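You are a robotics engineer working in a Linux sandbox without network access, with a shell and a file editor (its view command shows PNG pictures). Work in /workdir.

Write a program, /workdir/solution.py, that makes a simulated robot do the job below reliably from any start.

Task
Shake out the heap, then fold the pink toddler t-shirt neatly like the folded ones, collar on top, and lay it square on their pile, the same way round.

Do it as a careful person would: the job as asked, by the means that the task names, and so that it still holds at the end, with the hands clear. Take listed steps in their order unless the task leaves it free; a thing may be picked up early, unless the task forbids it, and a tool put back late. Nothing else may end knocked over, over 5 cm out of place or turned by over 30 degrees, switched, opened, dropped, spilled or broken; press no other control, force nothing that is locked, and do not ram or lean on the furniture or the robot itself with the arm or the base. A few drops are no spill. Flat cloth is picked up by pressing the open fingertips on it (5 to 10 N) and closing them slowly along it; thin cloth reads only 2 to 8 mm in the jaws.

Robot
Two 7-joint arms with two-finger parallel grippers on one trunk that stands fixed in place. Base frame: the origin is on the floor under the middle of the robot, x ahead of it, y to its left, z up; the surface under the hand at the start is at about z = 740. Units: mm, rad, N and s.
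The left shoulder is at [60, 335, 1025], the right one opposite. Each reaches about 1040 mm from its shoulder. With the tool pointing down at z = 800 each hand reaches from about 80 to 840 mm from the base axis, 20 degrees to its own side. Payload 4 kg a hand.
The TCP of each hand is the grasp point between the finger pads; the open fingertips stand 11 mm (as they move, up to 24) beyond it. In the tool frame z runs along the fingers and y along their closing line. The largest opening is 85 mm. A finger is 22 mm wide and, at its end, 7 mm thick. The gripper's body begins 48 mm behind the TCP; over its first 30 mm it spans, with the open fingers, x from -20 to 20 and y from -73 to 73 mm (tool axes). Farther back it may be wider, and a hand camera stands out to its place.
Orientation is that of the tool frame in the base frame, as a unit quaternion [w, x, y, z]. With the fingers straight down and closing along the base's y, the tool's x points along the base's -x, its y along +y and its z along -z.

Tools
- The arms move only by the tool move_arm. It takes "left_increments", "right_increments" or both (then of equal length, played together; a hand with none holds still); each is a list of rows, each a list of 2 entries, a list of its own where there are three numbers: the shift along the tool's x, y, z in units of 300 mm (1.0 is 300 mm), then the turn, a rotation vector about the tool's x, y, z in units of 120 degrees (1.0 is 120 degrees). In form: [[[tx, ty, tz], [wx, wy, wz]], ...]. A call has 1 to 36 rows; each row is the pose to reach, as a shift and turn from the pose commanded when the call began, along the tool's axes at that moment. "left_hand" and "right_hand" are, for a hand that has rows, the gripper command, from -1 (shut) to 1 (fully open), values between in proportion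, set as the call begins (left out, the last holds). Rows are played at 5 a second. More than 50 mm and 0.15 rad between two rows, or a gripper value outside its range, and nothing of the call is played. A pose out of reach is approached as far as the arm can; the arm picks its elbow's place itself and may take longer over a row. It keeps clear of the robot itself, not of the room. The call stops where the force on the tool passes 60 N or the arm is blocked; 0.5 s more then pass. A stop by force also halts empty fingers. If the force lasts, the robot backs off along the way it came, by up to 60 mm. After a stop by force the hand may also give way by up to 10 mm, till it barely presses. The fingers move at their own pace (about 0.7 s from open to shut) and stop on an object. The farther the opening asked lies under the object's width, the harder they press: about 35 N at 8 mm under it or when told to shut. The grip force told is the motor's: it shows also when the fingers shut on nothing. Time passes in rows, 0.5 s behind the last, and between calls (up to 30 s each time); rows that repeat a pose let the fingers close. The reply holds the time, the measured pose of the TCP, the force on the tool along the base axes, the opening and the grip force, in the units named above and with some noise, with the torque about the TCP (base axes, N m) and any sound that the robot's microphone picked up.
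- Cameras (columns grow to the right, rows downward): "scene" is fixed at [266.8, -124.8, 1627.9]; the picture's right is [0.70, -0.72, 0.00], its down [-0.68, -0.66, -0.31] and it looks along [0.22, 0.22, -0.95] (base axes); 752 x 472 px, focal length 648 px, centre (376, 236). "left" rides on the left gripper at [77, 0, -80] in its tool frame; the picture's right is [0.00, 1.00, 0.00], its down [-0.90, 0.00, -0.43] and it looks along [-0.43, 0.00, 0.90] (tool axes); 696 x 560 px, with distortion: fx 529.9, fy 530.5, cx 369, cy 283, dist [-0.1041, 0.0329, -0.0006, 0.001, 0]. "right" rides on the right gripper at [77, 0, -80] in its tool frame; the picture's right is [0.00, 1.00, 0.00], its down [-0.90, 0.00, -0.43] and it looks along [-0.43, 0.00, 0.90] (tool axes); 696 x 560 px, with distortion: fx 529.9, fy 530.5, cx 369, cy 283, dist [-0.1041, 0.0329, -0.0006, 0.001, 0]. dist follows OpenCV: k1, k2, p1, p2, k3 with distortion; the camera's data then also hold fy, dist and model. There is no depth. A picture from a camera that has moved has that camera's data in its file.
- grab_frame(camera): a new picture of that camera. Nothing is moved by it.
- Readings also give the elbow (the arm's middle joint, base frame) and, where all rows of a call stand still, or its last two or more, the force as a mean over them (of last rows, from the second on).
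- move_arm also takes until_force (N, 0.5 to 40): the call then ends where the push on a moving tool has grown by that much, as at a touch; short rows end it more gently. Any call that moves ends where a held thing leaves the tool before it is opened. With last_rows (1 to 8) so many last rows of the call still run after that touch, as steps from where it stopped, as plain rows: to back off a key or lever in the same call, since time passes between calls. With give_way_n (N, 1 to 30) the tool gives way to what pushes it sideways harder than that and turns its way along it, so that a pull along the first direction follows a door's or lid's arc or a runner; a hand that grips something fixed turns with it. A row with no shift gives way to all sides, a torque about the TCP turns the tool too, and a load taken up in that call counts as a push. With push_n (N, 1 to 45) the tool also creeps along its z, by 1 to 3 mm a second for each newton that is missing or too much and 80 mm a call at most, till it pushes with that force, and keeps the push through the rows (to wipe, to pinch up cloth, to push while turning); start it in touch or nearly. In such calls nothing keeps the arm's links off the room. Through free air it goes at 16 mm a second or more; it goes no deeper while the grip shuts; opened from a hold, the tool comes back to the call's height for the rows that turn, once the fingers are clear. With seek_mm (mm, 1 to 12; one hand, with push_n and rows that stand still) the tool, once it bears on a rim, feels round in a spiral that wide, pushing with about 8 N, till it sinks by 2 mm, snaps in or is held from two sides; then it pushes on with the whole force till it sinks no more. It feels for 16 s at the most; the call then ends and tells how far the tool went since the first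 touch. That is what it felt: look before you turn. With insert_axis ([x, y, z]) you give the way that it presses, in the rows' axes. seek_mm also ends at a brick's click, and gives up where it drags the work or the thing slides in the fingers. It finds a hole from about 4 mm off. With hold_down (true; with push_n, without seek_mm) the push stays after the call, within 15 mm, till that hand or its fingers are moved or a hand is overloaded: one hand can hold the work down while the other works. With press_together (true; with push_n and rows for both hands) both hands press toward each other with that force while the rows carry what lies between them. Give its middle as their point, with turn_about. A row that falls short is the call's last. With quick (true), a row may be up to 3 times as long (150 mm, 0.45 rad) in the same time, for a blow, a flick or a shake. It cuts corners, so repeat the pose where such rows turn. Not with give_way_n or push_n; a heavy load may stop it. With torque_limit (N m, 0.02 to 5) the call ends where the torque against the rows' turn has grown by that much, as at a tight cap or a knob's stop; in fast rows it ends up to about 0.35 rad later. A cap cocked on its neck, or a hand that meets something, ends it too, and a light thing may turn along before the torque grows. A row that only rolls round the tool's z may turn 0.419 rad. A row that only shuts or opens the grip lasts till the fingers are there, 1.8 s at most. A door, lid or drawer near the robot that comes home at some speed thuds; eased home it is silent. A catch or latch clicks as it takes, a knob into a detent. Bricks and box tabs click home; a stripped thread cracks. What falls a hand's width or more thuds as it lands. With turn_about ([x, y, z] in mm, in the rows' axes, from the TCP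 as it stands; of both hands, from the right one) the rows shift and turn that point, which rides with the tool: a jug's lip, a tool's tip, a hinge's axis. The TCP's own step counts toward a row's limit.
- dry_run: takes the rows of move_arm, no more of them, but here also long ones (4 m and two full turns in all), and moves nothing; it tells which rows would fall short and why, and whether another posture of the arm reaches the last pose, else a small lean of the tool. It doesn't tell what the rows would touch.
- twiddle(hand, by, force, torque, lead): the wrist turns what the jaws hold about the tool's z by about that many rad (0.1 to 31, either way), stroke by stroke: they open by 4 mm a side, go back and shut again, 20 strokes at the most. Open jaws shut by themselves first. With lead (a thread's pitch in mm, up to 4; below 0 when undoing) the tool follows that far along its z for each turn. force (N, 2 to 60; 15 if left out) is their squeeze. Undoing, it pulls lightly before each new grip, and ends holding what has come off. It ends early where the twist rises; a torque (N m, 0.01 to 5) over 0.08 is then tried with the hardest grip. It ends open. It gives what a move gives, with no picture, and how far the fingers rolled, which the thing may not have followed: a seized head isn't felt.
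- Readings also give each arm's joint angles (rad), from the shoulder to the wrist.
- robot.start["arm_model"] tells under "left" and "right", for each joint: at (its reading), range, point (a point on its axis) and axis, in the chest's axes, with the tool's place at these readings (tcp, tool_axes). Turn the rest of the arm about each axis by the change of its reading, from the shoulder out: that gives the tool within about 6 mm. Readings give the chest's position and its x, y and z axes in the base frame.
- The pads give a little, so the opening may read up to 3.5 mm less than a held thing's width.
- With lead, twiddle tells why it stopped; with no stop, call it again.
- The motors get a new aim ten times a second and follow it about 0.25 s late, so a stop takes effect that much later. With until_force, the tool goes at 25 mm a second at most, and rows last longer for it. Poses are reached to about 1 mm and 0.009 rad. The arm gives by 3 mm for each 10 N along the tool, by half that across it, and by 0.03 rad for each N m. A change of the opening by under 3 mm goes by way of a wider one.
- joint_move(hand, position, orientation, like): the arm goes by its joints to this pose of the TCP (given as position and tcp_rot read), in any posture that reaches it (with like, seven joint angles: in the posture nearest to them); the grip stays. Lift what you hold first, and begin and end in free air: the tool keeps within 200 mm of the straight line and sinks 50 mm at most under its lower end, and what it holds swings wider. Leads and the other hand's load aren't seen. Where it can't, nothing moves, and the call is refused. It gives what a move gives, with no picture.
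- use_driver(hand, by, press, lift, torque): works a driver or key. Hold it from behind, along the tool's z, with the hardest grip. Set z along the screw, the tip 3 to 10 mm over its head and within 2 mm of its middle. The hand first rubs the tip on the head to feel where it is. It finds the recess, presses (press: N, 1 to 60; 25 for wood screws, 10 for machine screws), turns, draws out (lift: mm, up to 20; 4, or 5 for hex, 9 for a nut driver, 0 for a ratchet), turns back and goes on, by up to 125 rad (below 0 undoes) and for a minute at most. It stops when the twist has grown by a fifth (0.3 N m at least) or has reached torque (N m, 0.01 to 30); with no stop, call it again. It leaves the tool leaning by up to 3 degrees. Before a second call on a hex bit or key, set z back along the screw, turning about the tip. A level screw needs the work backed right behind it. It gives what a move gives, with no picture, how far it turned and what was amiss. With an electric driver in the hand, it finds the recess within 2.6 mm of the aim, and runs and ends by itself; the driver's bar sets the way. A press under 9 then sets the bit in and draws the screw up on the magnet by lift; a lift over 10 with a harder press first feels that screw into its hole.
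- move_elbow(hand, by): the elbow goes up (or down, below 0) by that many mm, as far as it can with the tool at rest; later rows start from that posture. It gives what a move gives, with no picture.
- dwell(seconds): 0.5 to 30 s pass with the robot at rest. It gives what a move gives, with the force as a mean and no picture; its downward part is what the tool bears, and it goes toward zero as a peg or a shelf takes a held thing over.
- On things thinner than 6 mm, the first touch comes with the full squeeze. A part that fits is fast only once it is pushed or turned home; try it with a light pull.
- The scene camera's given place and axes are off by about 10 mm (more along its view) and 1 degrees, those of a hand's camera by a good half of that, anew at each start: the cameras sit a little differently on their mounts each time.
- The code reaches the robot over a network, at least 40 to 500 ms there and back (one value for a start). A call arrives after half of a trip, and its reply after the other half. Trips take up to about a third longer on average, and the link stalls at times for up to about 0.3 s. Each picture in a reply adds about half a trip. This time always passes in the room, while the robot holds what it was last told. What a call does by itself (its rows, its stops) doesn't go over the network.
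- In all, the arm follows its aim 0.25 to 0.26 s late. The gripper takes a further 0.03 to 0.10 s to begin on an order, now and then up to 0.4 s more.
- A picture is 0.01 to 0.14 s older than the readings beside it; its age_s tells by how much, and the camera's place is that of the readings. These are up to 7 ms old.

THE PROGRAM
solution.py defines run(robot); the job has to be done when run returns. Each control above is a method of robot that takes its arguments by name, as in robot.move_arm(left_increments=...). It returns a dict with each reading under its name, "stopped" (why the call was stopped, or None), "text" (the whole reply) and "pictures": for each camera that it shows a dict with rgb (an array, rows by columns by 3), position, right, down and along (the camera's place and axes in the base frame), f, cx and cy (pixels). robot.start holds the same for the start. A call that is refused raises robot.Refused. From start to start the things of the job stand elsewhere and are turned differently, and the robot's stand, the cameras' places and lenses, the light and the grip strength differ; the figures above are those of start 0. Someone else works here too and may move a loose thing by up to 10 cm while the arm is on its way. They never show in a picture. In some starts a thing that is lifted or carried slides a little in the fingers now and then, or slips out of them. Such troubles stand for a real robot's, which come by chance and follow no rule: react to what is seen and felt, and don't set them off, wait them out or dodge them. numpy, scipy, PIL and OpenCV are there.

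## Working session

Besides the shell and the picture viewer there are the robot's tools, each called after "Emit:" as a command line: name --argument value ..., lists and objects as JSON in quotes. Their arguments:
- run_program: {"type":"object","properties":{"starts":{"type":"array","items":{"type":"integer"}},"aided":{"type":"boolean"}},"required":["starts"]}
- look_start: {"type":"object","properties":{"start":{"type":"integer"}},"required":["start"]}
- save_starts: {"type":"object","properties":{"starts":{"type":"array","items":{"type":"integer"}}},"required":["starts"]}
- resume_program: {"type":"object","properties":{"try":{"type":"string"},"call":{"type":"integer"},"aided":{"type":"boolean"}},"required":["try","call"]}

Start 0 reads:
time: 0.0
left_position: [523.1, 147.1, 993.6]
left_tcp_rot: [0.0, -0.002, 1.0, 0.0]
left_force: [-0.6, 0.7, -0.2]
left_moment: [-0.05, 0.01, 0.0]
left_gripper_width: 85.1
left_gripper_force: 0.1
left_joint angles: [-0.017, 0.581, -0.675, 1.363, 0.361, 1.321, 2.473]
left_elbow: [288.3, 338.8, 1377.5]
right_position: [468.4, -275.9, 1084.6]
right_tcp_rot: [0.001, 0.0, 1.0, 0.0]
right_force: [-0.6, 0.6, -0.8]
right_moment: [-0.01, -0.02, 0.0]
right_gripper_width: 85.2
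right_gripper_force: 0.0
right_joint angles: [-0.663, 0.532, -1.332, 1.431, 0.517, 1.571, 2.51]
right_elbow: [217.7, -467.7, 1390.2]
chest position: [0.0, 0.1, 1024.7]
chest axes: [[1.0, 0.0004, 0.0], [-0.0004, 1.0, 0.0], [0.0, 0.0, 1.0]]
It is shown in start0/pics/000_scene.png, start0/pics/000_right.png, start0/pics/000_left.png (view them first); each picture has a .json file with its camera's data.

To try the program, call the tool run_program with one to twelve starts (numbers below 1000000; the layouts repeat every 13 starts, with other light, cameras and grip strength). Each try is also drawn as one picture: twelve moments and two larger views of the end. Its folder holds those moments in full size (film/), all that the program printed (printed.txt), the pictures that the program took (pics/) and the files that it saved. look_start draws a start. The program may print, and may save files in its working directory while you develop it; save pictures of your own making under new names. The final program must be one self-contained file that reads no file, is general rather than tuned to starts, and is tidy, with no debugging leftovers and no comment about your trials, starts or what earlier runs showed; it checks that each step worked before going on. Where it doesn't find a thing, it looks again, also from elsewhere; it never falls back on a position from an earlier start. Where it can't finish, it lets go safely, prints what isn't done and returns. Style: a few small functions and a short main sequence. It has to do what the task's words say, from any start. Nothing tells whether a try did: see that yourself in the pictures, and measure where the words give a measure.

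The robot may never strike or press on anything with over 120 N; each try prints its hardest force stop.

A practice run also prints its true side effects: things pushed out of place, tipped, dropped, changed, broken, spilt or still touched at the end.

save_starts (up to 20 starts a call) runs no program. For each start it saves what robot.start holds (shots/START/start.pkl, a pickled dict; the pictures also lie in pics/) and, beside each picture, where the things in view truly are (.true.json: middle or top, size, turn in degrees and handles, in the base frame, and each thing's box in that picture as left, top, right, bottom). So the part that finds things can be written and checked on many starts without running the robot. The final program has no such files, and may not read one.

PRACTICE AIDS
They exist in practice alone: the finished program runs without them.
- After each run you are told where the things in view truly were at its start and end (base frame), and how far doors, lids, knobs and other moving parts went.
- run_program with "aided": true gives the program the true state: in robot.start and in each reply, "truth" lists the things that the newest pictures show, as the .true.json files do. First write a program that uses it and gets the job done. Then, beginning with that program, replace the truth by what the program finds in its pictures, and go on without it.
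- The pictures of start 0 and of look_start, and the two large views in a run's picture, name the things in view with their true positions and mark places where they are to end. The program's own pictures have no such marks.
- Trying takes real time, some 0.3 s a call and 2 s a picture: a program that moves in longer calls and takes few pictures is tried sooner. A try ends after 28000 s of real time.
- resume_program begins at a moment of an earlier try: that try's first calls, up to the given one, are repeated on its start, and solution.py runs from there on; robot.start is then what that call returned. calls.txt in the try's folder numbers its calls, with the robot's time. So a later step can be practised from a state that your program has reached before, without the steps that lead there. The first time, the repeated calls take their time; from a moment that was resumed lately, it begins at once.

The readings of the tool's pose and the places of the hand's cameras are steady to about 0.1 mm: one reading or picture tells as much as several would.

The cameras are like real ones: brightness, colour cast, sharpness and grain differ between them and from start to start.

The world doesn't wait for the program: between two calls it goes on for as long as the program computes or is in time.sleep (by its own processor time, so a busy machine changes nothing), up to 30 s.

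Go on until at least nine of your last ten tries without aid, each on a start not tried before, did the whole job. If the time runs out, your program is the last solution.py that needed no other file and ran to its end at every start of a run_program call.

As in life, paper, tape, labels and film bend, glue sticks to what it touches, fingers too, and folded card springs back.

```bash
cd /workdir; ls -laR . | head -50; cat start0/pics/*.json; nproc; free -g; python3 -c "import numpy, scipy, cv2, PIL; print(numpy.__version__, scipy.__version__, cv2.__version__, PIL.__version__)"; python3 --version
```

```text
.:
total 16
drwxr-xr-x  4 agent agent 4096 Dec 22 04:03 .
drwxr-xr-x 22 root  root  4096 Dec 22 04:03 ..
drwxr-xr-x  2 agent agent 4096 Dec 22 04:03 pics
drwxr-xr-x  3 agent agent 4096 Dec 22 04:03 start0

./pics:
total 8
drwxr-xr-x 2 agent agent 4096 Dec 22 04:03 .
drwxr-xr-x 4 agent agent 4096 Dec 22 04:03 ..

./start0:
total 12
drwxr-xr-x 3 agent agent 4096 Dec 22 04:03 .
drwxr-xr-x 4 agent agent 4096 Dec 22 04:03 ..
drwxr-xr-x 2 agent agent 4096 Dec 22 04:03 pics

./start0/pics:
total 1200
drwxr-xr-x 2 agent agent   4096 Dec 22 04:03 .
drwxr-xr-x 3 agent agent   4096 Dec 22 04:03 ..
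-rw-r--r-- 1 agent agent    266 Jan  1  1970 000_left.json
-rw-r--r-- 1 agent agent 417253 Jan  1  1970 000_left.png
-rw-r--r-- 1 agent agent    272 Jan  1  1970 000_right.json
-rw-r--r-- 1 agent agent 378655 Jan  1  1970 000_right.png
-rw-r--r-- 1 agent agent    197 Jan  1  1970 000_scene.json
-rw-r--r-- 1 agent agent 409086 Jan  1  1970 000_scene.png
{"position": [443.8, 146.3, 1073.8], "right": [-0.0028, 1.0, 0.0], "down": [0.903, 0.0026, 0.4297], "along": [0.4297, 0.0013, -0.903], "f": 529.9, "cx": 369.0, "cy": 283.0, "fy": 530.5, "dist": [-0.1041, 0.0329, -0.0006, 0.001, 0], "model": "radial", "age_s": 0.021}{"position": [391.2, -275.8, 1163.6], "right": [-0.0007, 1.0, 0.0006], "down": [0.9026, 0.0004, 0.4307], "along": [0.4307, 0.0008, -0.9026], "f": 529.9, "cx": 369.0, "cy": 283.0, "fy": 530.5, "dist": [-0.1041, 0.0329, -0.0006, 0.001, 0], "model": "radial", "age_s": 0.038}{"position": [266.8, -124.8, 1627.9], "right": [0.6955, -0.7185, 0.0], "down": [-0.6825, -0.6606, -0.3128], "along": [0.2247, 0.2175, -0.9498], "f": 648.4, "cx": 376.0, "cy": 236.0, "age_s": 0.044}2
               total        used        free      shared  buff/cache   available
Mem:               3           0           3           0           0           3
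Swap:              0           0           0
2.3.5 1.16.1 4.12.0 12.3.0
Python 3.13.15
```

View /workdir/start0/pics/000_scene.png

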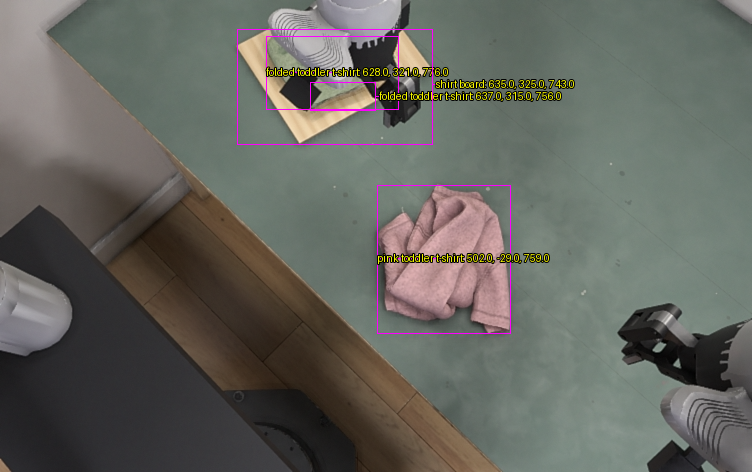

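View /workdir/start0/pics/000_right.png

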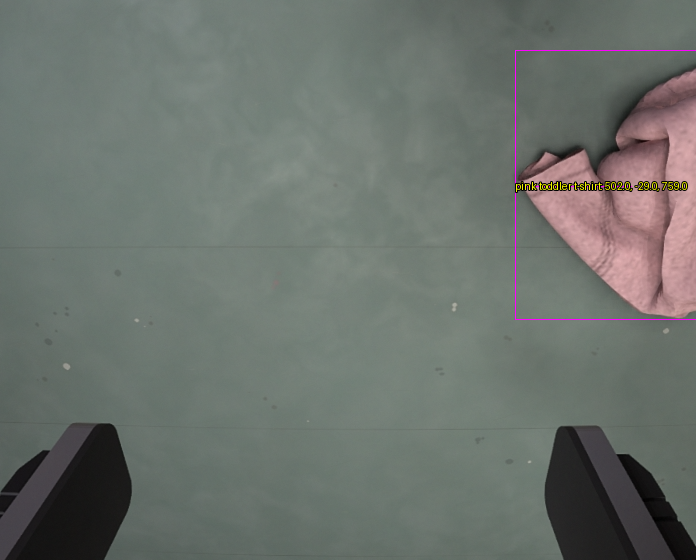

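View /workdir/start0/pics/000_left.png

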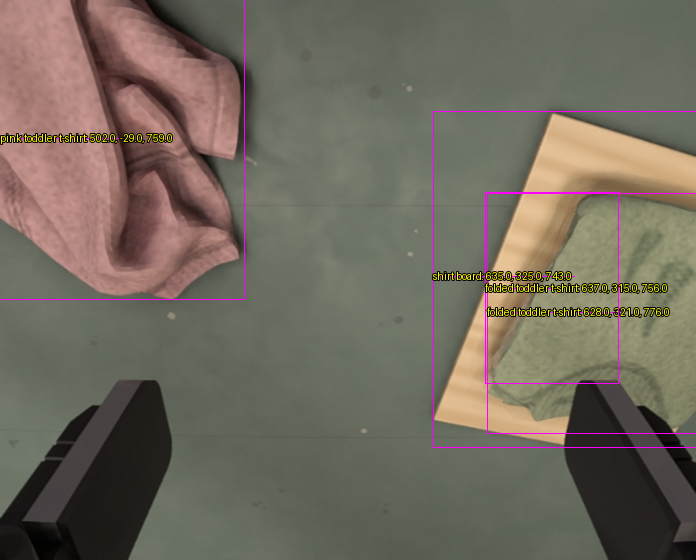

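Emit:
save_starts --starts '[0,1,2,3,4,5,6,7,8,9,10,11,12]'

```text
shots/0: start.pkl, pics/000_scene.true.json, pics/000_right.true.json, pics/000_left.true.json
shots/1: start.pkl, pics/000_scene.true.json, pics/000_right.true.json, pics/000_left.true.json
shots/2: start.pkl, pics/000_scene.true.json, pics/000_right.true.json, pics/000_left.true.json
shots/3: start.pkl, pics/000_scene.true.json, pics/000_right.true.json, pics/000_left.true.json
shots/4: start.pkl, pics/000_scene.true.json, pics/000_right.true.json, pics/000_left.true.json
shots/5: start.pkl, pics/000_scene.true.json, pics/000_right.true.json, pics/000_left.true.json
shots/6: start.pkl, pics/000_scene.true.json, pics/000_right.true.json, pics/000_left.true.json
shots/7: start.pkl, pics/000_scene.true.json, pics/000_right.true.json, pics/000_left.true.json
shots/8: start.pkl, pics/000_scene.true.json, pics/000_right.true.json, pics/000_left.true.json
shots/9: start.pkl, pics/000_scene.true.json, pics/000_right.true.json, pics/000_left.true.json
shots/10: start.pkl, pics/000_scene.true.json, pics/000_right.true.json, pics/000_left.true.json
shots/11: start.pkl, pics/000_scene.true.json, pics/000_right.true.json, pics/000_left.true.json
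shots/12: start.pkl, pics/000_scene.true.json, pics/000_right.true.json, pics/000_left.true.json
```

```bash
cd /workdir; ls -R shots/0; for i in 0 1 2 3 4 5 6 7 8 9 10 11 12; do echo == $i; cat shots/$i/pics/000_scene.true.json; echo; done; python3 -c "
import pickle
d=pickle.load(open('shots/0/start.pkl','rb'))
for k,v in d.items():
    if k=='pictures':
        for c,p in v.items(): print(c,{a:(b.shape if hasattr(b,'shape') else b) for a,b in p.items()})
    else: print(k,v)
"
```

```text
shots/0:
pics
start.pkl

shots/0/pics:
000_left.json
000_left.png
000_left.true.json
000_right.json
000_right.png
000_right.true.json
000_scene.json
000_scene.png
000_scene.true.json
== 0
{"time_s": 0.0, "things": [{"name": "pink toddler t-shirt", "centre": [502.0, -29.0, 759.0], "corners": [[401.0, -14.0, 748.0], [495.0, -153.0, 743.0], [620.0, 7.0, 742.0], [473.0, 72.0, 750.0]], "top_z": 799.0, "own_corners": [[484.0, -30.0, 741.0], [522.0, 65.0, 749.0], [499.0, 11.0, 750.0], [483.0, -128.0, 741.0]], "lies_open": 0.32, "neck": [607.0, 26.0, 742.0], "box": [377, 185, 510, 333]}, {"name": "folded toddler t-shirt", "centre": [628.0, 321.0, 776.0], "size": [163.0, 178.0, 20.0], "yaw": -103.0, "tilt": 0, "foot_top_z": [766.0, 786.0], "box": [266, 36, 398, 109]}, {"name": "folded toddler t-shirt", "centre": [637.0, 315.0, 756.0], "size": [163.0, 178.0, 20.0], "yaw": -106.0, "tilt": 0, "foot_top_z": [744.0, 768.0], "box": [310, 82, 375, 110]}, {"name": "shirt board", "centre": [635.0, 325.0, 743.0], "size": [200.0, 240.0, 6.0], "yaw": -104.0, "tilt": 0, "foot_top_z": [740.0, 746.0], "box": [237, 29, 432, 144]}]}
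== 1
{"time_s": 0.0, "things": [{"name": "pink toddler t-shirt", "centre": [514.0, -7.0, 761.0], "corners": [[435.0, -78.0, 749.0], [564.0, -99.0, 747.0], [594.0, 52.0, 749.0], [525.0, 97.0, 758.0]], "top_z": 799.0, "own_corners": [[596.0, -28.0, 743.0], [587.0, 50.0, 743.0], [515.0, 74.0, 741.0], [511.0, -87.0, 741.0]], "lies_open": 0.25, "neck": [487.0, 37.0, 741.0], "box": [283, 136, 436, 253]}, {"name": "folded toddler t-shirt", "centre": [625.0, 374.0, 776.0], "size": [163.0, 178.0, 20.0], "yaw": -65.0, "tilt": 0, "foot_top_z": [766.0, 786.0]}]}
== 2
{"time_s": 0.0, "things": [{"name": "pink toddler t-shirt", "centre": [527.0, -32.0, 761.0], "corners": [[448.0, -94.0, 749.0], [519.0, -136.0, 758.0], [603.0, 41.0, 749.0], [485.0, 65.0, 754.0]], "top_z": 799.0, "own_corners": [[443.0, -15.0, 743.0], [456.0, -92.0, 743.0], [529.0, -113.0, 741.0], [527.0, 48.0, 741.0]], "lies_open": 0.25, "neck": [555.0, -76.0, 741.0], "box": [301, 165, 452, 277]}, {"name": "folded toddler t-shirt", "centre": [627.0, 361.0, 776.0], "size": [163.0, 178.0, 20.0], "yaw": -57.0, "tilt": 0, "foot_top_z": [766.0, 786.0]}, {"name": "folded toddler t-shirt", "centre": [631.0, 369.0, 756.0], "size": [163.0, 178.0, 20.0], "yaw": -60.0, "tilt": 0, "foot_top_z": [744.0, 768.0]}, {"name": "shirt board", "centre": [629.0, 368.0, 743.0], "size": [200.0, 240.0, 6.0], "yaw": -59.0, "tilt": 0, "foot_top_z": [740.0, 746.0], "box": [0, 70, 198, 266]}]}
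== 3
{"time_s": 0.0, "things": [{"name": "pink toddler t-shirt", "centre": [500.0, -21.0, 759.0], "corners": [[413.0, 32.0, 748.0], [446.0, -134.0, 743.0], [623.0, -33.0, 742.0], [512.0, 83.0, 750.0]], "top_z": 799.0, "own_corners": [[483.0, -15.0, 741.0], [554.0, 57.0, 749.0], [513.0, 17.0, 750.0], [445.0, -105.0, 741.0]], "lies_open": 0.32, "neck": [618.0, -11.0, 742.0], "box": [325, 182, 462, 320]}, {"name": "folded toddler t-shirt", "centre": [537.0, 327.0, 776.0], "size": [163.0, 178.0, 20.0], "yaw": -62.0, "tilt": 0, "foot_top_z": [766.0, 786.0], "box": [116, 112, 225, 220]}, {"name": "folded toddler t-shirt", "centre": [541.0, 337.0, 756.0], "size": [163.0, 178.0, 20.0], "yaw": -64.0, "tilt": 0, "foot_top_z": [744.0, 768.0], "box": [118, 179, 221, 222]}, {"name": "shirt board", "centre": [539.0, 334.0, 743.0], "size": [200.0, 240.0, 6.0], "yaw": -63.0, "tilt": 0, "foot_top_z": [740.0, 746.0], "box": [106, 98, 248, 255]}]}
== 4
{"time_s": 0.0, "things": [{"name": "pink toddler t-shirt", "centre": [518.0, -34.0, 761.0], "corners": [[419.0, -38.0, 749.0], [451.0, -114.0, 758.0], [623.0, -18.0, 749.0], [549.0, 69.0, 755.0]], "top_z": 799.0, "own_corners": [[461.0, 29.0, 743.0], [426.0, -41.0, 743.0], [472.0, -101.0, 741.0], [565.0, 31.0, 741.0]], "lies_open": 0.25, "neck": [516.0, -86.0, 741.0], "box": [344, 289, 505, 428]}, {"name": "folded toddler t-shirt", "centre": [651.0, 356.0, 776.0], "size": [163.0, 178.0, 20.0], "yaw": -103.0, "tilt": 0, "foot_top_z": [766.0, 786.0], "box": [671, 259, 752, 397]}, {"name": "folded toddler t-shirt", "centre": [659.0, 350.0, 756.0], "size": [163.0, 178.0, 20.0], "yaw": -105.0, "tilt": 0, "foot_top_z": [744.0, 768.0], "box": [672, 286, 752, 403]}, {"name": "shirt board", "centre": [657.0, 360.0, 743.0], "size": [200.0, 240.0, 6.0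], "yaw": -104.0, "tilt": 0, "foot_top_z": [740.0, 746.0], "box": [634, 244, 752, 442]}]}
== 5
{"time_s": 0.0, "things": [{"name": "pink toddler t-shirt", "centre": [530.0, -29.0, 761.0], "corners": [[462.0, 51.0, 754.0], [473.0, -111.0, 749.0], [553.0, -132.0, 758.0], [582.0, 63.0, 749.0]], "top_z": 799.0, "own_corners": [[445.0, -37.0, 743.0], [479.0, -107.0, 743.0], [555.0, -107.0, 741.0], [507.0, 47.0, 741.0]], "lies_open": 0.24, "neck": [570.0, -63.0, 741.0], "box": [299, 278, 460, 390]}, {"name": "folded toddler t-shirt", "centre": [552.0, 305.0, 776.0], "size": [163.0, 178.0, 20.0], "yaw": -70.0, "tilt": 0, "foot_top_z": [766.0, 786.0], "box": [565, 269, 703, 420]}, {"name": "folded toddler t-shirt", "centre": [559.0, 317.0, 756.0], "size": [163.0, 178.0, 20.0], "yaw": -72.0, "tilt": 0, "foot_top_z": [744.0, 768.0], "box": [595, 391, 698, 417]}, {"name": "shirt board", "centre": [555.0, 311.0, 743.0], "size": [200.0, 240.0, 6.0], "yaw": -71.0, "tilt": 0, "foot_top_z": [740.0, 746.0], "box": [529, 235, 739, 458]}]}
== 6
{"time_s": 0.0, "things": [{"name": "pink toddler t-shirt", "centre": [528.0, -38.0, 759.0], "corners": [[425.0, -61.0, 750.0], [506.0, -138.0, 748.0], [652.0, -54.0, 743.0], [500.0, 82.0, 742.0]], "top_z": 799.0, "own_corners": [[528.0, -57.0, 741.0], [436.0, -12.0, 749.0], [488.0, -38.0, 750.0], [625.0, -64.0, 741.0]], "lies_open": 0.32, "neck": [480.0, 70.0, 742.0], "box": [196, 143, 348, 313]}, {"name": "folded toddler t-shirt", "centre": [660.0, 306.0, 776.0], "size": [163.0, 178.0, 20.0], "yaw": -70.0, "tilt": 0, "foot_top_z": [766.0, 786.0], "box": [0, 243, 62, 327]}, {"name": "folded toddler t-shirt", "centre": [666.0, 318.0, 756.0], "size": [163.0, 178.0, 20.0], "yaw": -73.0, "tilt": 0, "foot_top_z": [744.0, 768.0], "box": [0, 262, 63, 330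]}, {"name": "shirt board", "centre": [663.0, 313.0, 743.0], "size": [200.0, 240.0, 6.0], "yaw": -71.0, "tilt": 0, "foot_top_z": [740.0, 746.0], "box": [0, 162, 108, 373]}]}
== 7
{"time_s": 0.0, "things": [{"name": "pink toddler t-shirt", "centre": [533.0, -14.0, 761.0], "corners": [[432.0, -45.0, 754.0], [586.0, -99.0, 749.0], [636.0, -33.0, 758.0], [468.0, 69.0, 749.0]], "top_z": 799.0, "own_corners": [[507.0, -95.0, 743.0], [584.0, -91.0, 743.0], [614.0, -21.0, 741.0], [453.0, -5.0, 741.0]], "lies_open": 0.24, "neck": [579.0, 9.0, 741.0], "box": [381, 131, 523, 270]}, {"name": "folded toddler t-shirt", "centre": [598.0, 450.0, 776.0], "size": [163.0, 178.0, 20.0], "yaw": -61.0, "tilt": 0, "foot_top_z": [766.0, 786.0], "box": [108, 0, 198, 92]}, {"name": "folded toddler t-shirt", "centre": [602.0, 460.0, 756.0], "size": [163.0, 178.0, 20.0], "yaw": -63.0, "tilt": 0, "foot_top_z": [744.0, 768.0], "box": [113, 54, 215, 93]}, {"name": "shirt board", "centre": [600.0, 457.0, 743.0], "size": [200.0, 240.0, 6.0], "yaw": -62.0, "tilt": 0, "foot_top_z": [740.0, 746.0], "box": [99, 0, 244, 124]}]}
== 8
{"time_s": 0.0, "things": [{"name": "pink toddler t-shirt", "centre": [540.0, -17.0, 759.0], "corners": [[417.0, -13.0, 742.0], [535.0, -122.0, 750.0], [631.0, -64.0, 748.0], [587.0, 98.0, 743.0]], "top_z": 799.0, "own_corners": [[558.0, -22.0, 741.0], [491.0, -99.0, 749.0], [529.0, -56.0, 750.0], [590.0, 70.0, 741.0]], "lies_open": 0.32, "neck": [423.0, -35.0, 742.0], "box": [321, 304, 507, 472]}, {"name": "folded toddler t-shirt", "centre": [522.0, 421.0, 776.0], "size": [163.0, 178.0, 20.0], "yaw": -86.0, "tilt": 0, "foot_top_z": [766.0, 786.0], "box": [645, 208, 752, 348]}, {"name": "folded toddler t-shirt", "centre": [532.0, 427.0, 756.0], "size": [163.0, 178.0, 20.0], "yaw":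 -89.0, "tilt": 0, "foot_top_z": [744.0, 768.0], "box": [646, 247, 752, 353]}]}
== 9
{"time_s": 0.0, "things": [{"name": "pink toddler t-shirt", "centre": [506.0, -22.0, 761.0], "corners": [[411.0, 22.0, 758.0], [548.0, -119.0, 749.0], [612.0, -17.0, 754.0], [476.0, 73.0, 749.0]], "top_z": 799.0, "own_corners": [[552.0, 50.0, 743.0], [476.0, 66.0, 743.0], [430.0, 5.0, 741.0], [581.0, -51.0, 741.0]], "lies_open": 0.25, "neck": [455.0, -33.0, 741.0], "box": [299, 190, 413, 334]}, {"name": "folded toddler t-shirt", "centre": [524.0, 349.0, 776.0], "size": [163.0, 178.0, 20.0], "yaw": -69.0, "tilt": 0, "foot_top_z": [766.0, 786.0], "box": [0, 283, 164, 444]}, {"name": "folded toddler t-shirt", "centre": [531.0, 361.0, 756.0], "size": [163.0, 178.0, 20.0], "yaw": -71.0, "tilt": 0, "foot_top_z": [744.0, 768.0], "box": [18, 371, 162, 447]}, {"name": "shirt board", "centre": [528.0, 356.0, 743.0], "size": [200.0, 240.0, 6.0], "yaw": -70.0, "tilt": 0, "foot_top_z": [740.0, 746.0], "box": [0, 254, 207, 472]}]}
== 10
{"time_s": 0.0, "things": [{"name": "pink toddler t-shirt", "centre": [500.0, -22.0, 759.0], "corners": [[411.0, 28.0, 748.0], [449.0, -136.0, 743.0], [623.0, -30.0, 742.0], [508.0, 83.0, 750.0]], "top_z": 799.0, "own_corners": [[483.0, -16.0, 741.0], [552.0, 59.0, 749.0], [512.0, 17.0, 750.0], [447.0, -108.0, 741.0]], "lies_open": 0.32, "neck": [618.0, -8.0, 742.0], "box": [281, 177, 440, 312]}, {"name": "folded toddler t-shirt", "centre": [544.0, 453.0, 776.0], "size": [163.0, 178.0, 20.0], "yaw": -84.0, "tilt": 0, "foot_top_z": [766.0, 786.0], "box": [0, 198, 68, 316]}, {"name": "folded toddler t-shirt", "centre": [554.0, 460.0, 756.0], "size": [163.0, 178.0, 20.0], "yaw": -86.0, "tilt": 0, "foot_top_z": [744.0, 768.0], "box": [0, 207, 71, 318]}, {"name": "shirt board",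 "centre": [549.0, 458.0, 743.0], "size": [200.0, 240.0, 6.0], "yaw": -85.0, "tilt": 0, "foot_top_z": [740.0, 746.0], "box": [0, 178, 93, 345]}]}
== 11
{"time_s": 0.0, "things": [{"name": "pink toddler t-shirt", "centre": [510.0, -29.0, 761.0], "corners": [[431.0, 32.0, 749.0], [407.0, -47.0, 758.0], [599.0, -86.0, 749.0], [594.0, 34.0, 754.0]], "top_z": 799.0, "own_corners": [[507.0, 56.0, 743.0], [435.0, 25.0, 743.0], [431.0, -51.0, 741.0], [588.0, -11.0, 741.0]], "lies_open": 0.25, "neck": [474.0, -67.0, 741.0], "box": [312, 184, 426, 317]}, {"name": "folded toddler t-shirt", "centre": [570.0, 342.0, 776.0], "size": [163.0, 178.0, 20.0], "yaw": -63.0, "tilt": 0, "foot_top_z": [766.0, 786.0], "box": [23, 244, 166, 353]}, {"name": "folded toddler t-shirt", "centre": [575.0, 353.0, 756.0], "size": [163.0, 178.0, 20.0], "yaw": -66.0, "tilt": 0, "foot_top_z": [744.0, 768.0], "box": [26, 294, 169, 358]}, {"name": "shirt board", "centre": [572.0, 349.0, 743.0], "size": [200.0, 240.0, 6.0], "yaw": -64.0, "tilt": 0, "foot_top_z": [740.0, 746.0], "box": [0, 225, 211, 403]}]}
== 12
{"time_s": 0.0, "things": [{"name": "pink toddler t-shirt", "centre": [525.0, -39.0, 759.0], "corners": [[420.0, -46.0, 750.0], [488.0, -135.0, 748.0], [645.0, -73.0, 743.0], [515.0, 84.0, 742.0]], "top_z": 799.0, "own_corners": [[522.0, -57.0, 741.0], [438.0, 1.0, 749.0], [485.0, -33.0, 750.0], [617.0, -79.0, 741.0]], "lies_open": 0.32, "neck": [494.0, 75.0, 742.0], "box": [210, 148, 364, 318]}, {"name": "folded toddler t-shirt", "centre": [531.0, 376.0, 776.0], "size": [163.0, 178.0, 20.0], "yaw": -75.0, "tilt": 0, "foot_top_z": [766.0, 786.0], "box": [0, 417, 70, 472]}, {"name": "folded toddler t-shirt", "centre": [539.0, 387.0, 756.0], "size": [163.0, 178.0, 20.0], "yaw": -78.0, "tilt": 0, "foot_top_z":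 [744.0, 768.0], "box": [22, 414, 74, 470]}, {"name": "shirt board", "centre": [535.0, 382.0, 743.0], "size": [200.0, 240.0, 6.0], "yaw": -76.0, "tilt": 0, "foot_top_z": [740.0, 746.0], "box": [20, 394, 108, 472]}]}
stopped None
text time: 0.0
left_position: [523.1, 147.1, 993.6]
left_tcp_rot: [0.0, -0.002, 1.0, 0.0]
left_force: [-0.6, 0.7, -0.2]
left_moment: [-0.05, 0.01, 0.0]
left_gripper_width: 85.1
left_gripper_force: 0.1
left_joint angles: [-0.017, 0.581, -0.675, 1.363, 0.361, 1.321, 2.473]
left_elbow: [288.3, 338.8, 1377.5]
right_position: [468.4, -275.9, 1084.6]
right_tcp_rot: [0.001, 0.0, 1.0, 0.0]
right_force: [-0.6, 0.6, -0.8]
right_moment: [-0.01, -0.02, 0.0]
right_gripper_width: 85.2
right_gripper_force: 0.0
right_joint angles: [-0.663, 0.532, -1.332, 1.431, 0.517, 1.571, 2.51]
right_elbow: [217.7, -467.7, 1390.2]
chest position: [0.0, 0.1, 1024.7]
chest axes: [[1.0, 0.0004, 0.0], [-0.0004, 1.0, 0.0], [0.0, 0.0, 1.0]]
time 0.0
left_position [523.1, 147.1, 993.6]
left_tcp_rot [0.0, -0.002, 1.0, 0.0]
left_force [-0.6, 0.7, -0.2]
left_moment [-0.05, 0.01, 0.0]
left_gripper_width 85.1
left_gripper_force 0.1
left_joint angles [-0.017, 0.581, -0.675, 1.363, 0.361, 1.321, 2.473]
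left_elbow [288.3, 338.8, 1377.5]
right_position [468.4, -275.9, 1084.6]
right_tcp_rot [0.001, 0.0, 1.0, 0.0]
right_force [-0.6, 0.6, -0.8]
right_moment [-0.01, -0.02, 0.0]
right_gripper_width 85.2
right_gripper_force 0.0
right_joint angles [-0.663, 0.532, -1.332, 1.431, 0.517, 1.571, 2.51]
right_elbow [217.7, -467.7, 1390.2]
chest position [0.0, 0.1, 1024.7]
chest axes [[1.0, 0.0004, 0.0], [-0.0004, 1.0, 0.0], [0.0, 0.0, 1.0]]
scene {'position': (3,), 'right': (3,), 'down': (3,), 'along': (3,), 'f': 648.4, 'cx': 376.0, 'cy': 236.0, 'age_s': 0.044, 'rgb': (472, 752, 3)}
right {'position': (3,), 'right': (3,), 'down': (3,), 'along': (3,), 'f': 529.9, 'cx': 369.0, 'cy': 283.0, 'fy': 530.5, 'dist': (5,), 'model': 'radial', 'age_s': 0.038, 'rgb': (560, 696, 3)}
left {'position': (3,), 'right': (3,), 'down': (3,), 'along': (3,), 'f': 529.9, 'cx': 369.0, 'cy': 283.0, 'fy': 530.5, 'dist': (5,), 'model': 'radial', 'age_s': 0.021, 'rgb': (560, 696, 3)}
arm_model {'left': {'at': [-0.01658, 0.58085, -0.67579, 1.36345, 0.36181, 1.32139, 2.47226], 'range': [[-3.05433, 3.05433], [-2.19911, 2.19911], [-3.05433, 3.05433], [0.03491, 2.53073], [-3.05433, 3.05433], [-2.04204, 2.04204], [-3.05433, 3.05433]], 'point': [[60.0, 330.0, -128.4], [59.9, 335.4, 0.0], [175.2, 343.7, 175.9], [287.4, 340.6, 354.0], [442.8, 210.6, 304.7], [523.4, 146.9, 278.5], [523.2, 146.8, 111.1]], 'axis': [[0.0, 0.0, -1.0], [-0.0167, 0.9999, 0.0], [0.5486, 0.0091, 0.836], [0.5098, 0.7888, -0.3432], [0.7614, -0.5995, -0.2469], [0.6186, 0.7857, -0.0002], [-0.0002, 0.0, -1.0]], 'slides': [False, False, False, False, False, False, False], 'tcp': [523.2, 146.8, -31.0], 'tool_axes': [[-1.0, -0.0023, 0.0002], [-0.0023, 1.0, 0.0], [-0.0002, 0.0, -1.0]]}, 'right': {'at': [-0.66357, 0.53215, -1.33186, 1.43117, 0.51592, 1.57097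, 2.51066], 'range': [[-3.05433, 3.05433], [-2.19911, 2.19911], [-3.05433, 3.05433], [0.03491, 2.53073], [-3.05433, 3.05433], [-2.04204, 2.04204], [-3.05433, 3.05433]], 'point': [[60.0, -330.0, -128.4], [56.7, -334.2, 0.0], [136.9, -405.0, 181.3], [217.7, -466.3, 365.7], [382.7, -338.9, 369.1], [468.1, -276.2, 369.2], [468.2, -276.0, 201.7]], 'axis': [[0.0, 0.0, 1.0], [0.616, 0.7878, 0.0], [-0.3997, 0.3126, -0.8617], [-0.5137, 0.7022, 0.493], [-0.8074, -0.59, -0.0011], [-0.59, 0.8074, -0.0004], [-0.001, -0.0002, 1.0]], 'slides': [False, False, False, False, False, False, False], 'tcp': [468.3, -276.0, 59.7], 'tool_axes': [[-1.0, 0.0, -0.001], [0.0, 1.0, 0.0002], [0.001, 0.0002, -1.0]]}}
```

```bash
cd /workdir; mkdir -p tmp; python3 -c "
import pickle,numpy as np,cv2
ims=[]
for i in range(13):
    d=pickle.load(open(f'shots/{i}/start.pkl','rb'))
    im=d['pictures']['scene']['rgb'][:,:,::-1].copy()
    p=d['pictures']['scene']
    print(i,im.shape,np.round(p['position']),p['right'],p['along'],p['f'],d['left_position'],d['right_position'],d['chest position'])
    cv2.putText(im,str(i),(10,30),0,1,(0,255,255),2)
    ims.append(cv2.resize(im,(640,402)))
ims+= [ims[0]*0]*2
cv2.imwrite('tmp/a.png',np.vstack([np.hstack(ims[i*3:i*3+3]) for i in range(5)]))
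"
```

```text
0 (472, 752, 3) [ 267. -125. 1628.] [ 0.6955 -0.7185  0.    ] [ 0.2247  0.2175 -0.9498] 648.4 [523.1, 147.1, 993.6] [468.4, -275.9, 1084.6] [0.0, 0.1, 1024.7]
1 (472, 752, 3) [ 268.  -49. 1613.] [ 0.0877 -0.9961  0.    ] [ 0.2233  0.0197 -0.9746] 648.4 [436.0, 146.0, 1088.6] [485.3, -245.0, 997.7] [0.1, 0.0, 1024.7]
2 (472, 752, 3) [ 236.   -8. 1600.] [-0.0454 -0.999   0.    ] [ 0.2977 -0.0135 -0.9546] 648.4 [428.3, 166.8, 1079.6] [498.3, -217.4, 1063.9] [-0.2, -0.0, 1024.9]
3 (472, 752, 3) [ 150. -102. 1586.] [ 0.2989 -0.9543  0.    ] [ 0.4114  0.1289 -0.9023] 648.4 [494.9, 224.4, 1052.2] [509.9, -188.3, 1043.0] [-0.1, -0.1, 1024.9]
4 (472, 752, 3) [ 652. -170. 1584.] [0.4047 0.9144 0.    ] [-0.3885  0.1719 -0.9053] 648.4 [433.3, 154.1, 1070.2] [466.4, -279.2, 1081.0] [0.1, -0.0, 1024.9]
5 (472, 752, 3) [ 457.  -26. 1639.] [0.0708 0.9975 0.    ] [-0.0787  0.0056 -0.9969] 648.4 [492.1, 230.2, 1001.4] [477.5, -259.7, 1022.2] [-0.2, -0.2, 1024.8]
6 (472, 752, 3) [ 264.  -38. 1595.] [-0.4903 -0.8715  0.    ] [ 0.2214 -0.1246 -0.9672] 648.4 [522.5, 150.1, 993.7] [487.8, -240.4, 1042.5] [0.1, 0.1, 1024.8]
7 (472, 752, 3) [ 290.   20. 1640.] [ 0.3456 -0.9384  0.    ] [ 0.1764  0.065  -0.9822] 648.4 [499.5, 214.0, 1040.9] [471.4, -270.5, 1062.2] [0.1, 0.0, 1024.8]
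8 (472, 752, 3) [ 680. -118. 1553.] [0.2997 0.954  0.    ] [-0.4087  0.1284 -0.9036] 648.4 [438.0, 139.7, 1080.7] [486.4, -242.1, 995.2] [0.1, 0.1, 1024.9]
9 (472, 752, 3) [ 200.  104. 1572.] [-0.4395 -0.8983  0.    ] [ 0.3595 -0.1759 -0.9164] 648.4 [523.9, 144.7, 1002.4] [482.7, -249.9, 1021.7] [-0.1, -0.1, 1024.7]
10 (472, 752, 3) [ 102.    4. 1602.] [-0.123  -0.9924  0.    ] [ 0.4389 -0.0544 -0.8969] 648.4 [510.5, 186.6, 1039.9] [474.2, -265.9, 1090.3] [0.1, 0.0, 1024.8]
11 (472, 752, 3) [ 143.   67. 1570.] [-0.299  -0.9543  0.    ] [ 0.4256 -0.1333 -0.8951] 648.4 [428.5, 167.2, 1059.4] [472.9, -267.7, 1006.8] [0.1, -0.2, 1024.6]
12 (472, 752, 3) [ 277.  -22. 1588.] [-0.5539 -0.8326  0.    ] [ 0.1925 -0.1281 -0.9729] 648.4 [440.1, 132.2, 1044.1] [488.9, -237.2, 1037.6] [-0.0, 0.1, 1024.7]
```

View /workdir/tmp/a.png

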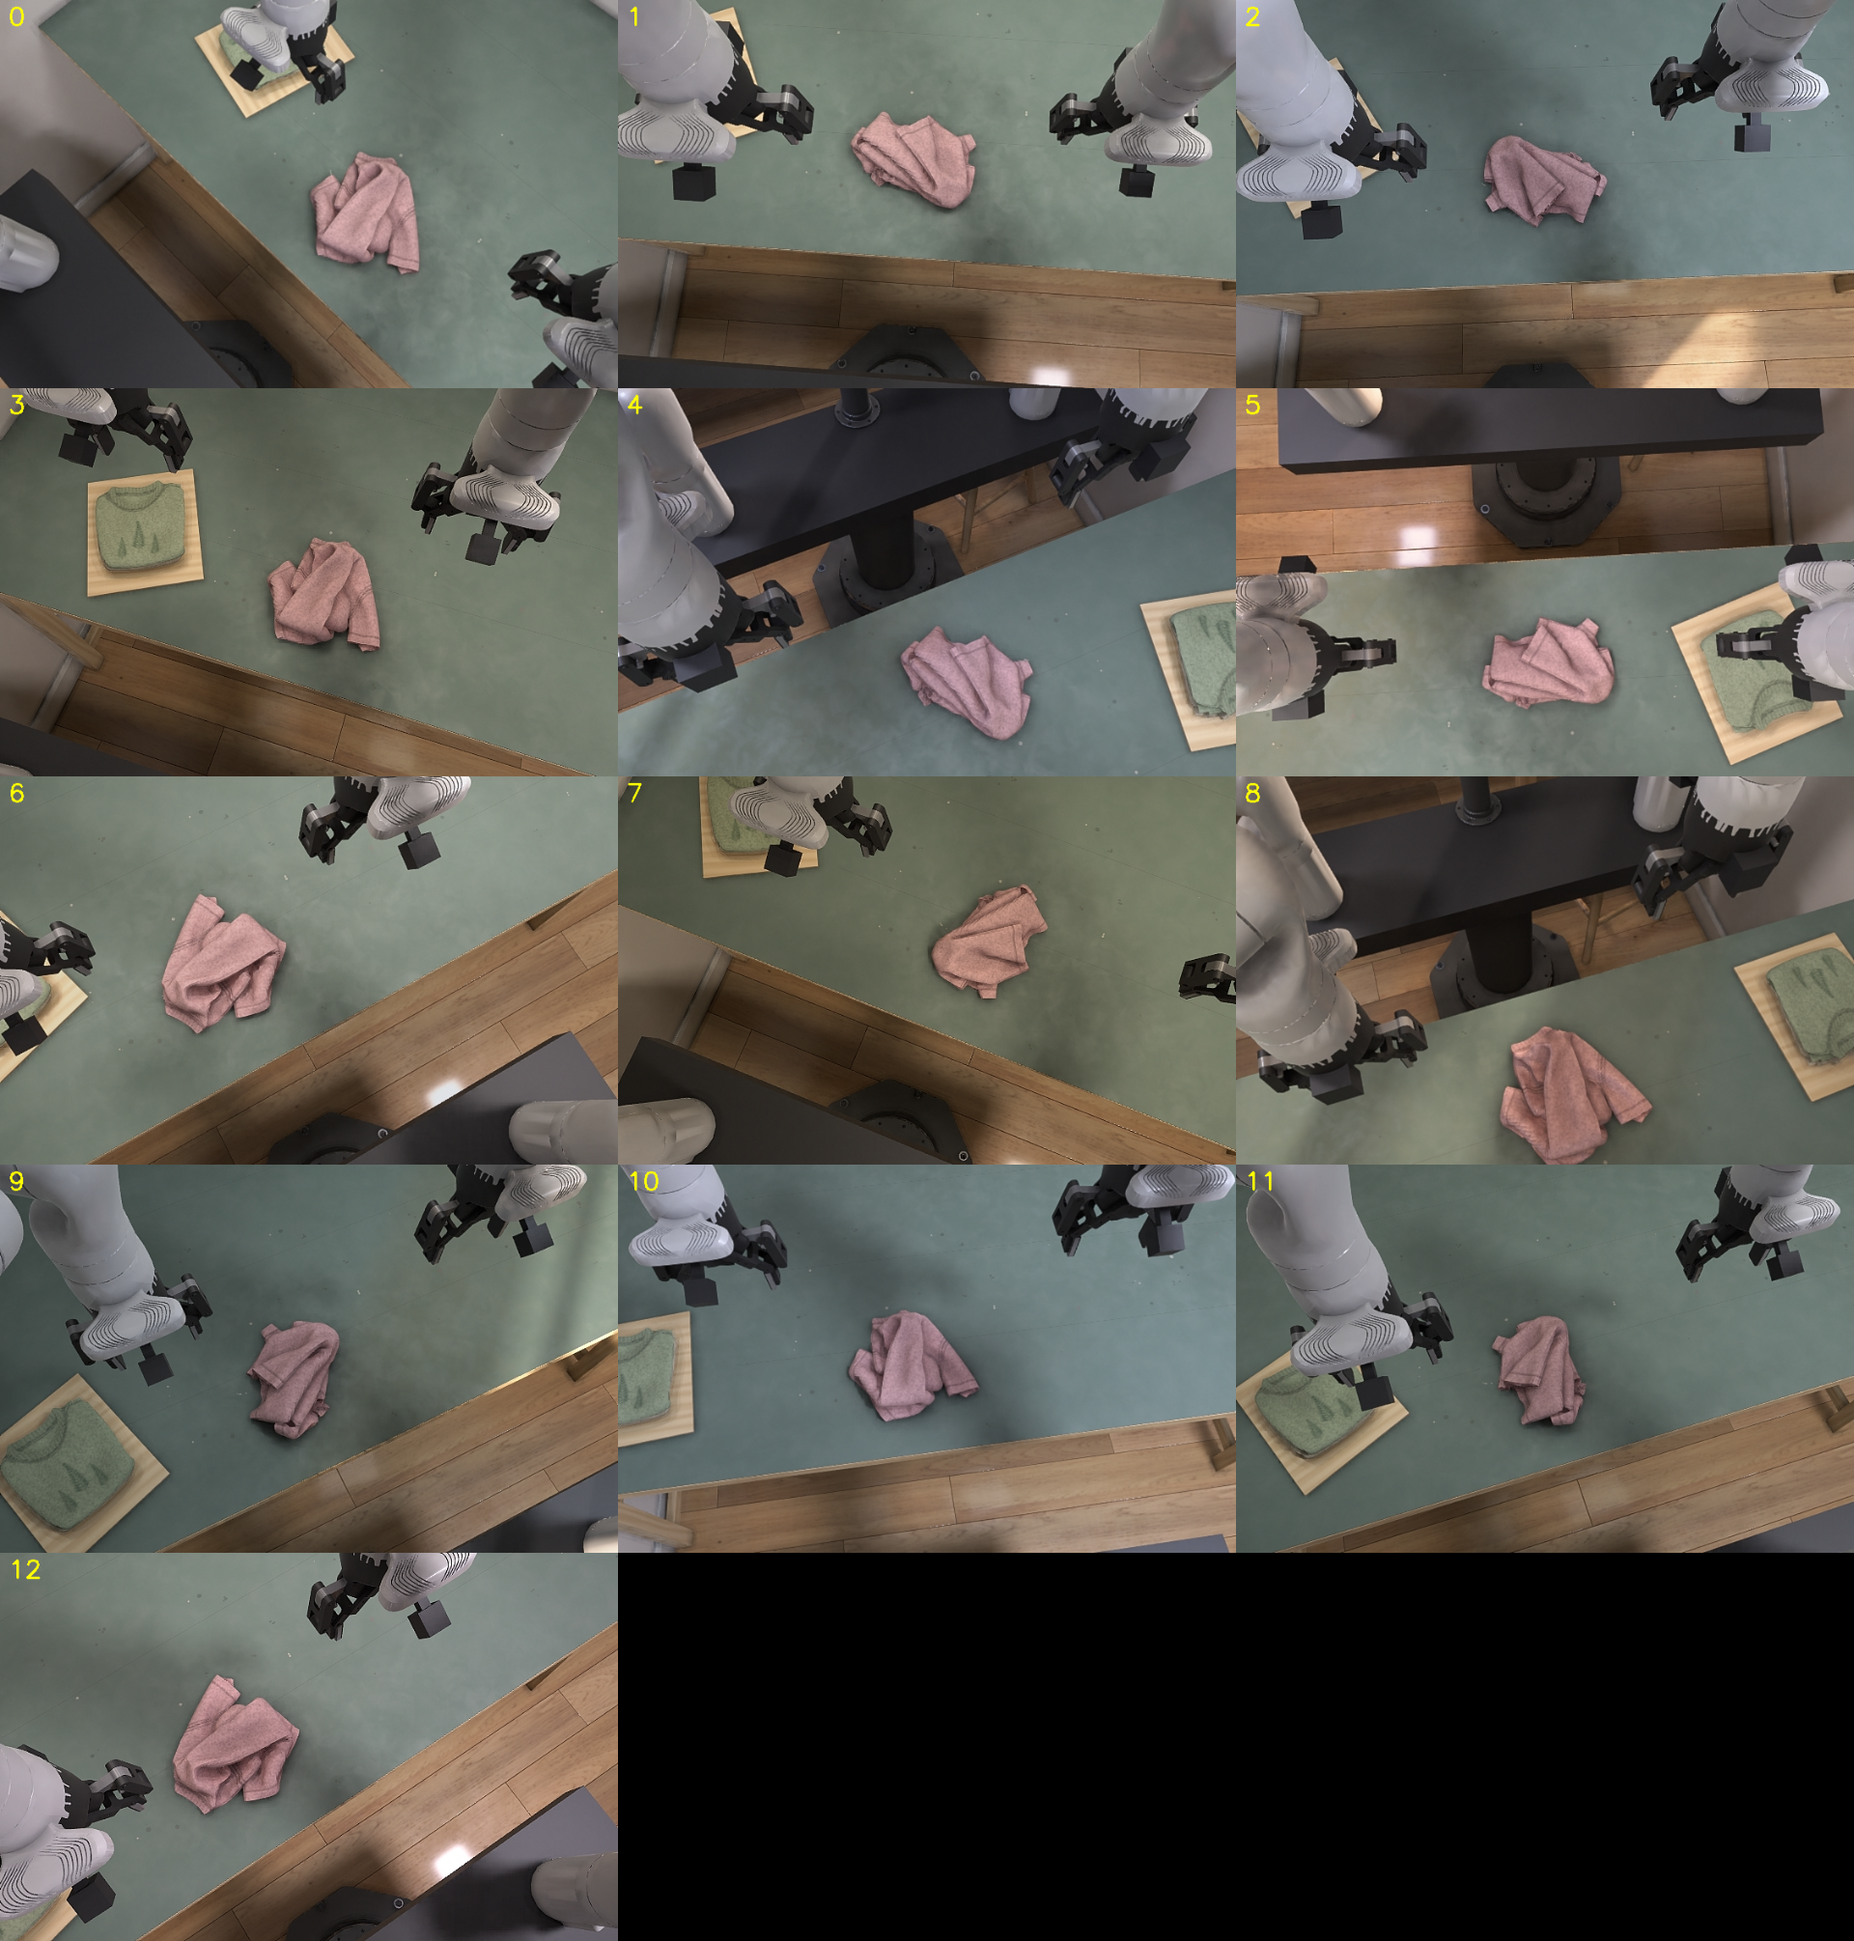

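```bash
cd /workdir; python3 -c "
import pickle,numpy as np,cv2
def crop(i,c,box,s):
    d=pickle.load(open(f'shots/{i}/start.pkl','rb'))
    im=d['pictures'][c]['rgb'][:,:,::-1]
    x,y,w=box
    return cv2.resize(im[y:y+w,x:x+w],(s,s),interpolation=cv2.INTER_CUBIC)
a=[crop(3,'scene',(90,85,180),600),crop(9,'scene',(0,250,220),600),crop(8,'scene',(315,272,200),600)]
b=[crop(4,'scene',(325,260,200),600),crop(12,'scene',(190,135,200),600),crop(7,'scene',(350,100,200),600)]
cv2.imwrite('tmp/a.png',np.vstack([np.hstack(a),np.hstack(b)]))
ims=[]
for i in range(12):
    d=pickle.load(open(f'shots/{i}/start.pkl','rb'))
    im=d['pictures']['left']['rgb'][:,:,::-1].copy()
    cv2.putText(im,str(i),(10,30),0,1,(0,255,255),2)
    ims.append(cv2.resize(im,(464,373)))
cv2.imwrite('tmp/b.png',np.vstack([np.hstack(ims[i*4:i*4+4]) for i in range(3)]))
"
```

```text
(no output)
```

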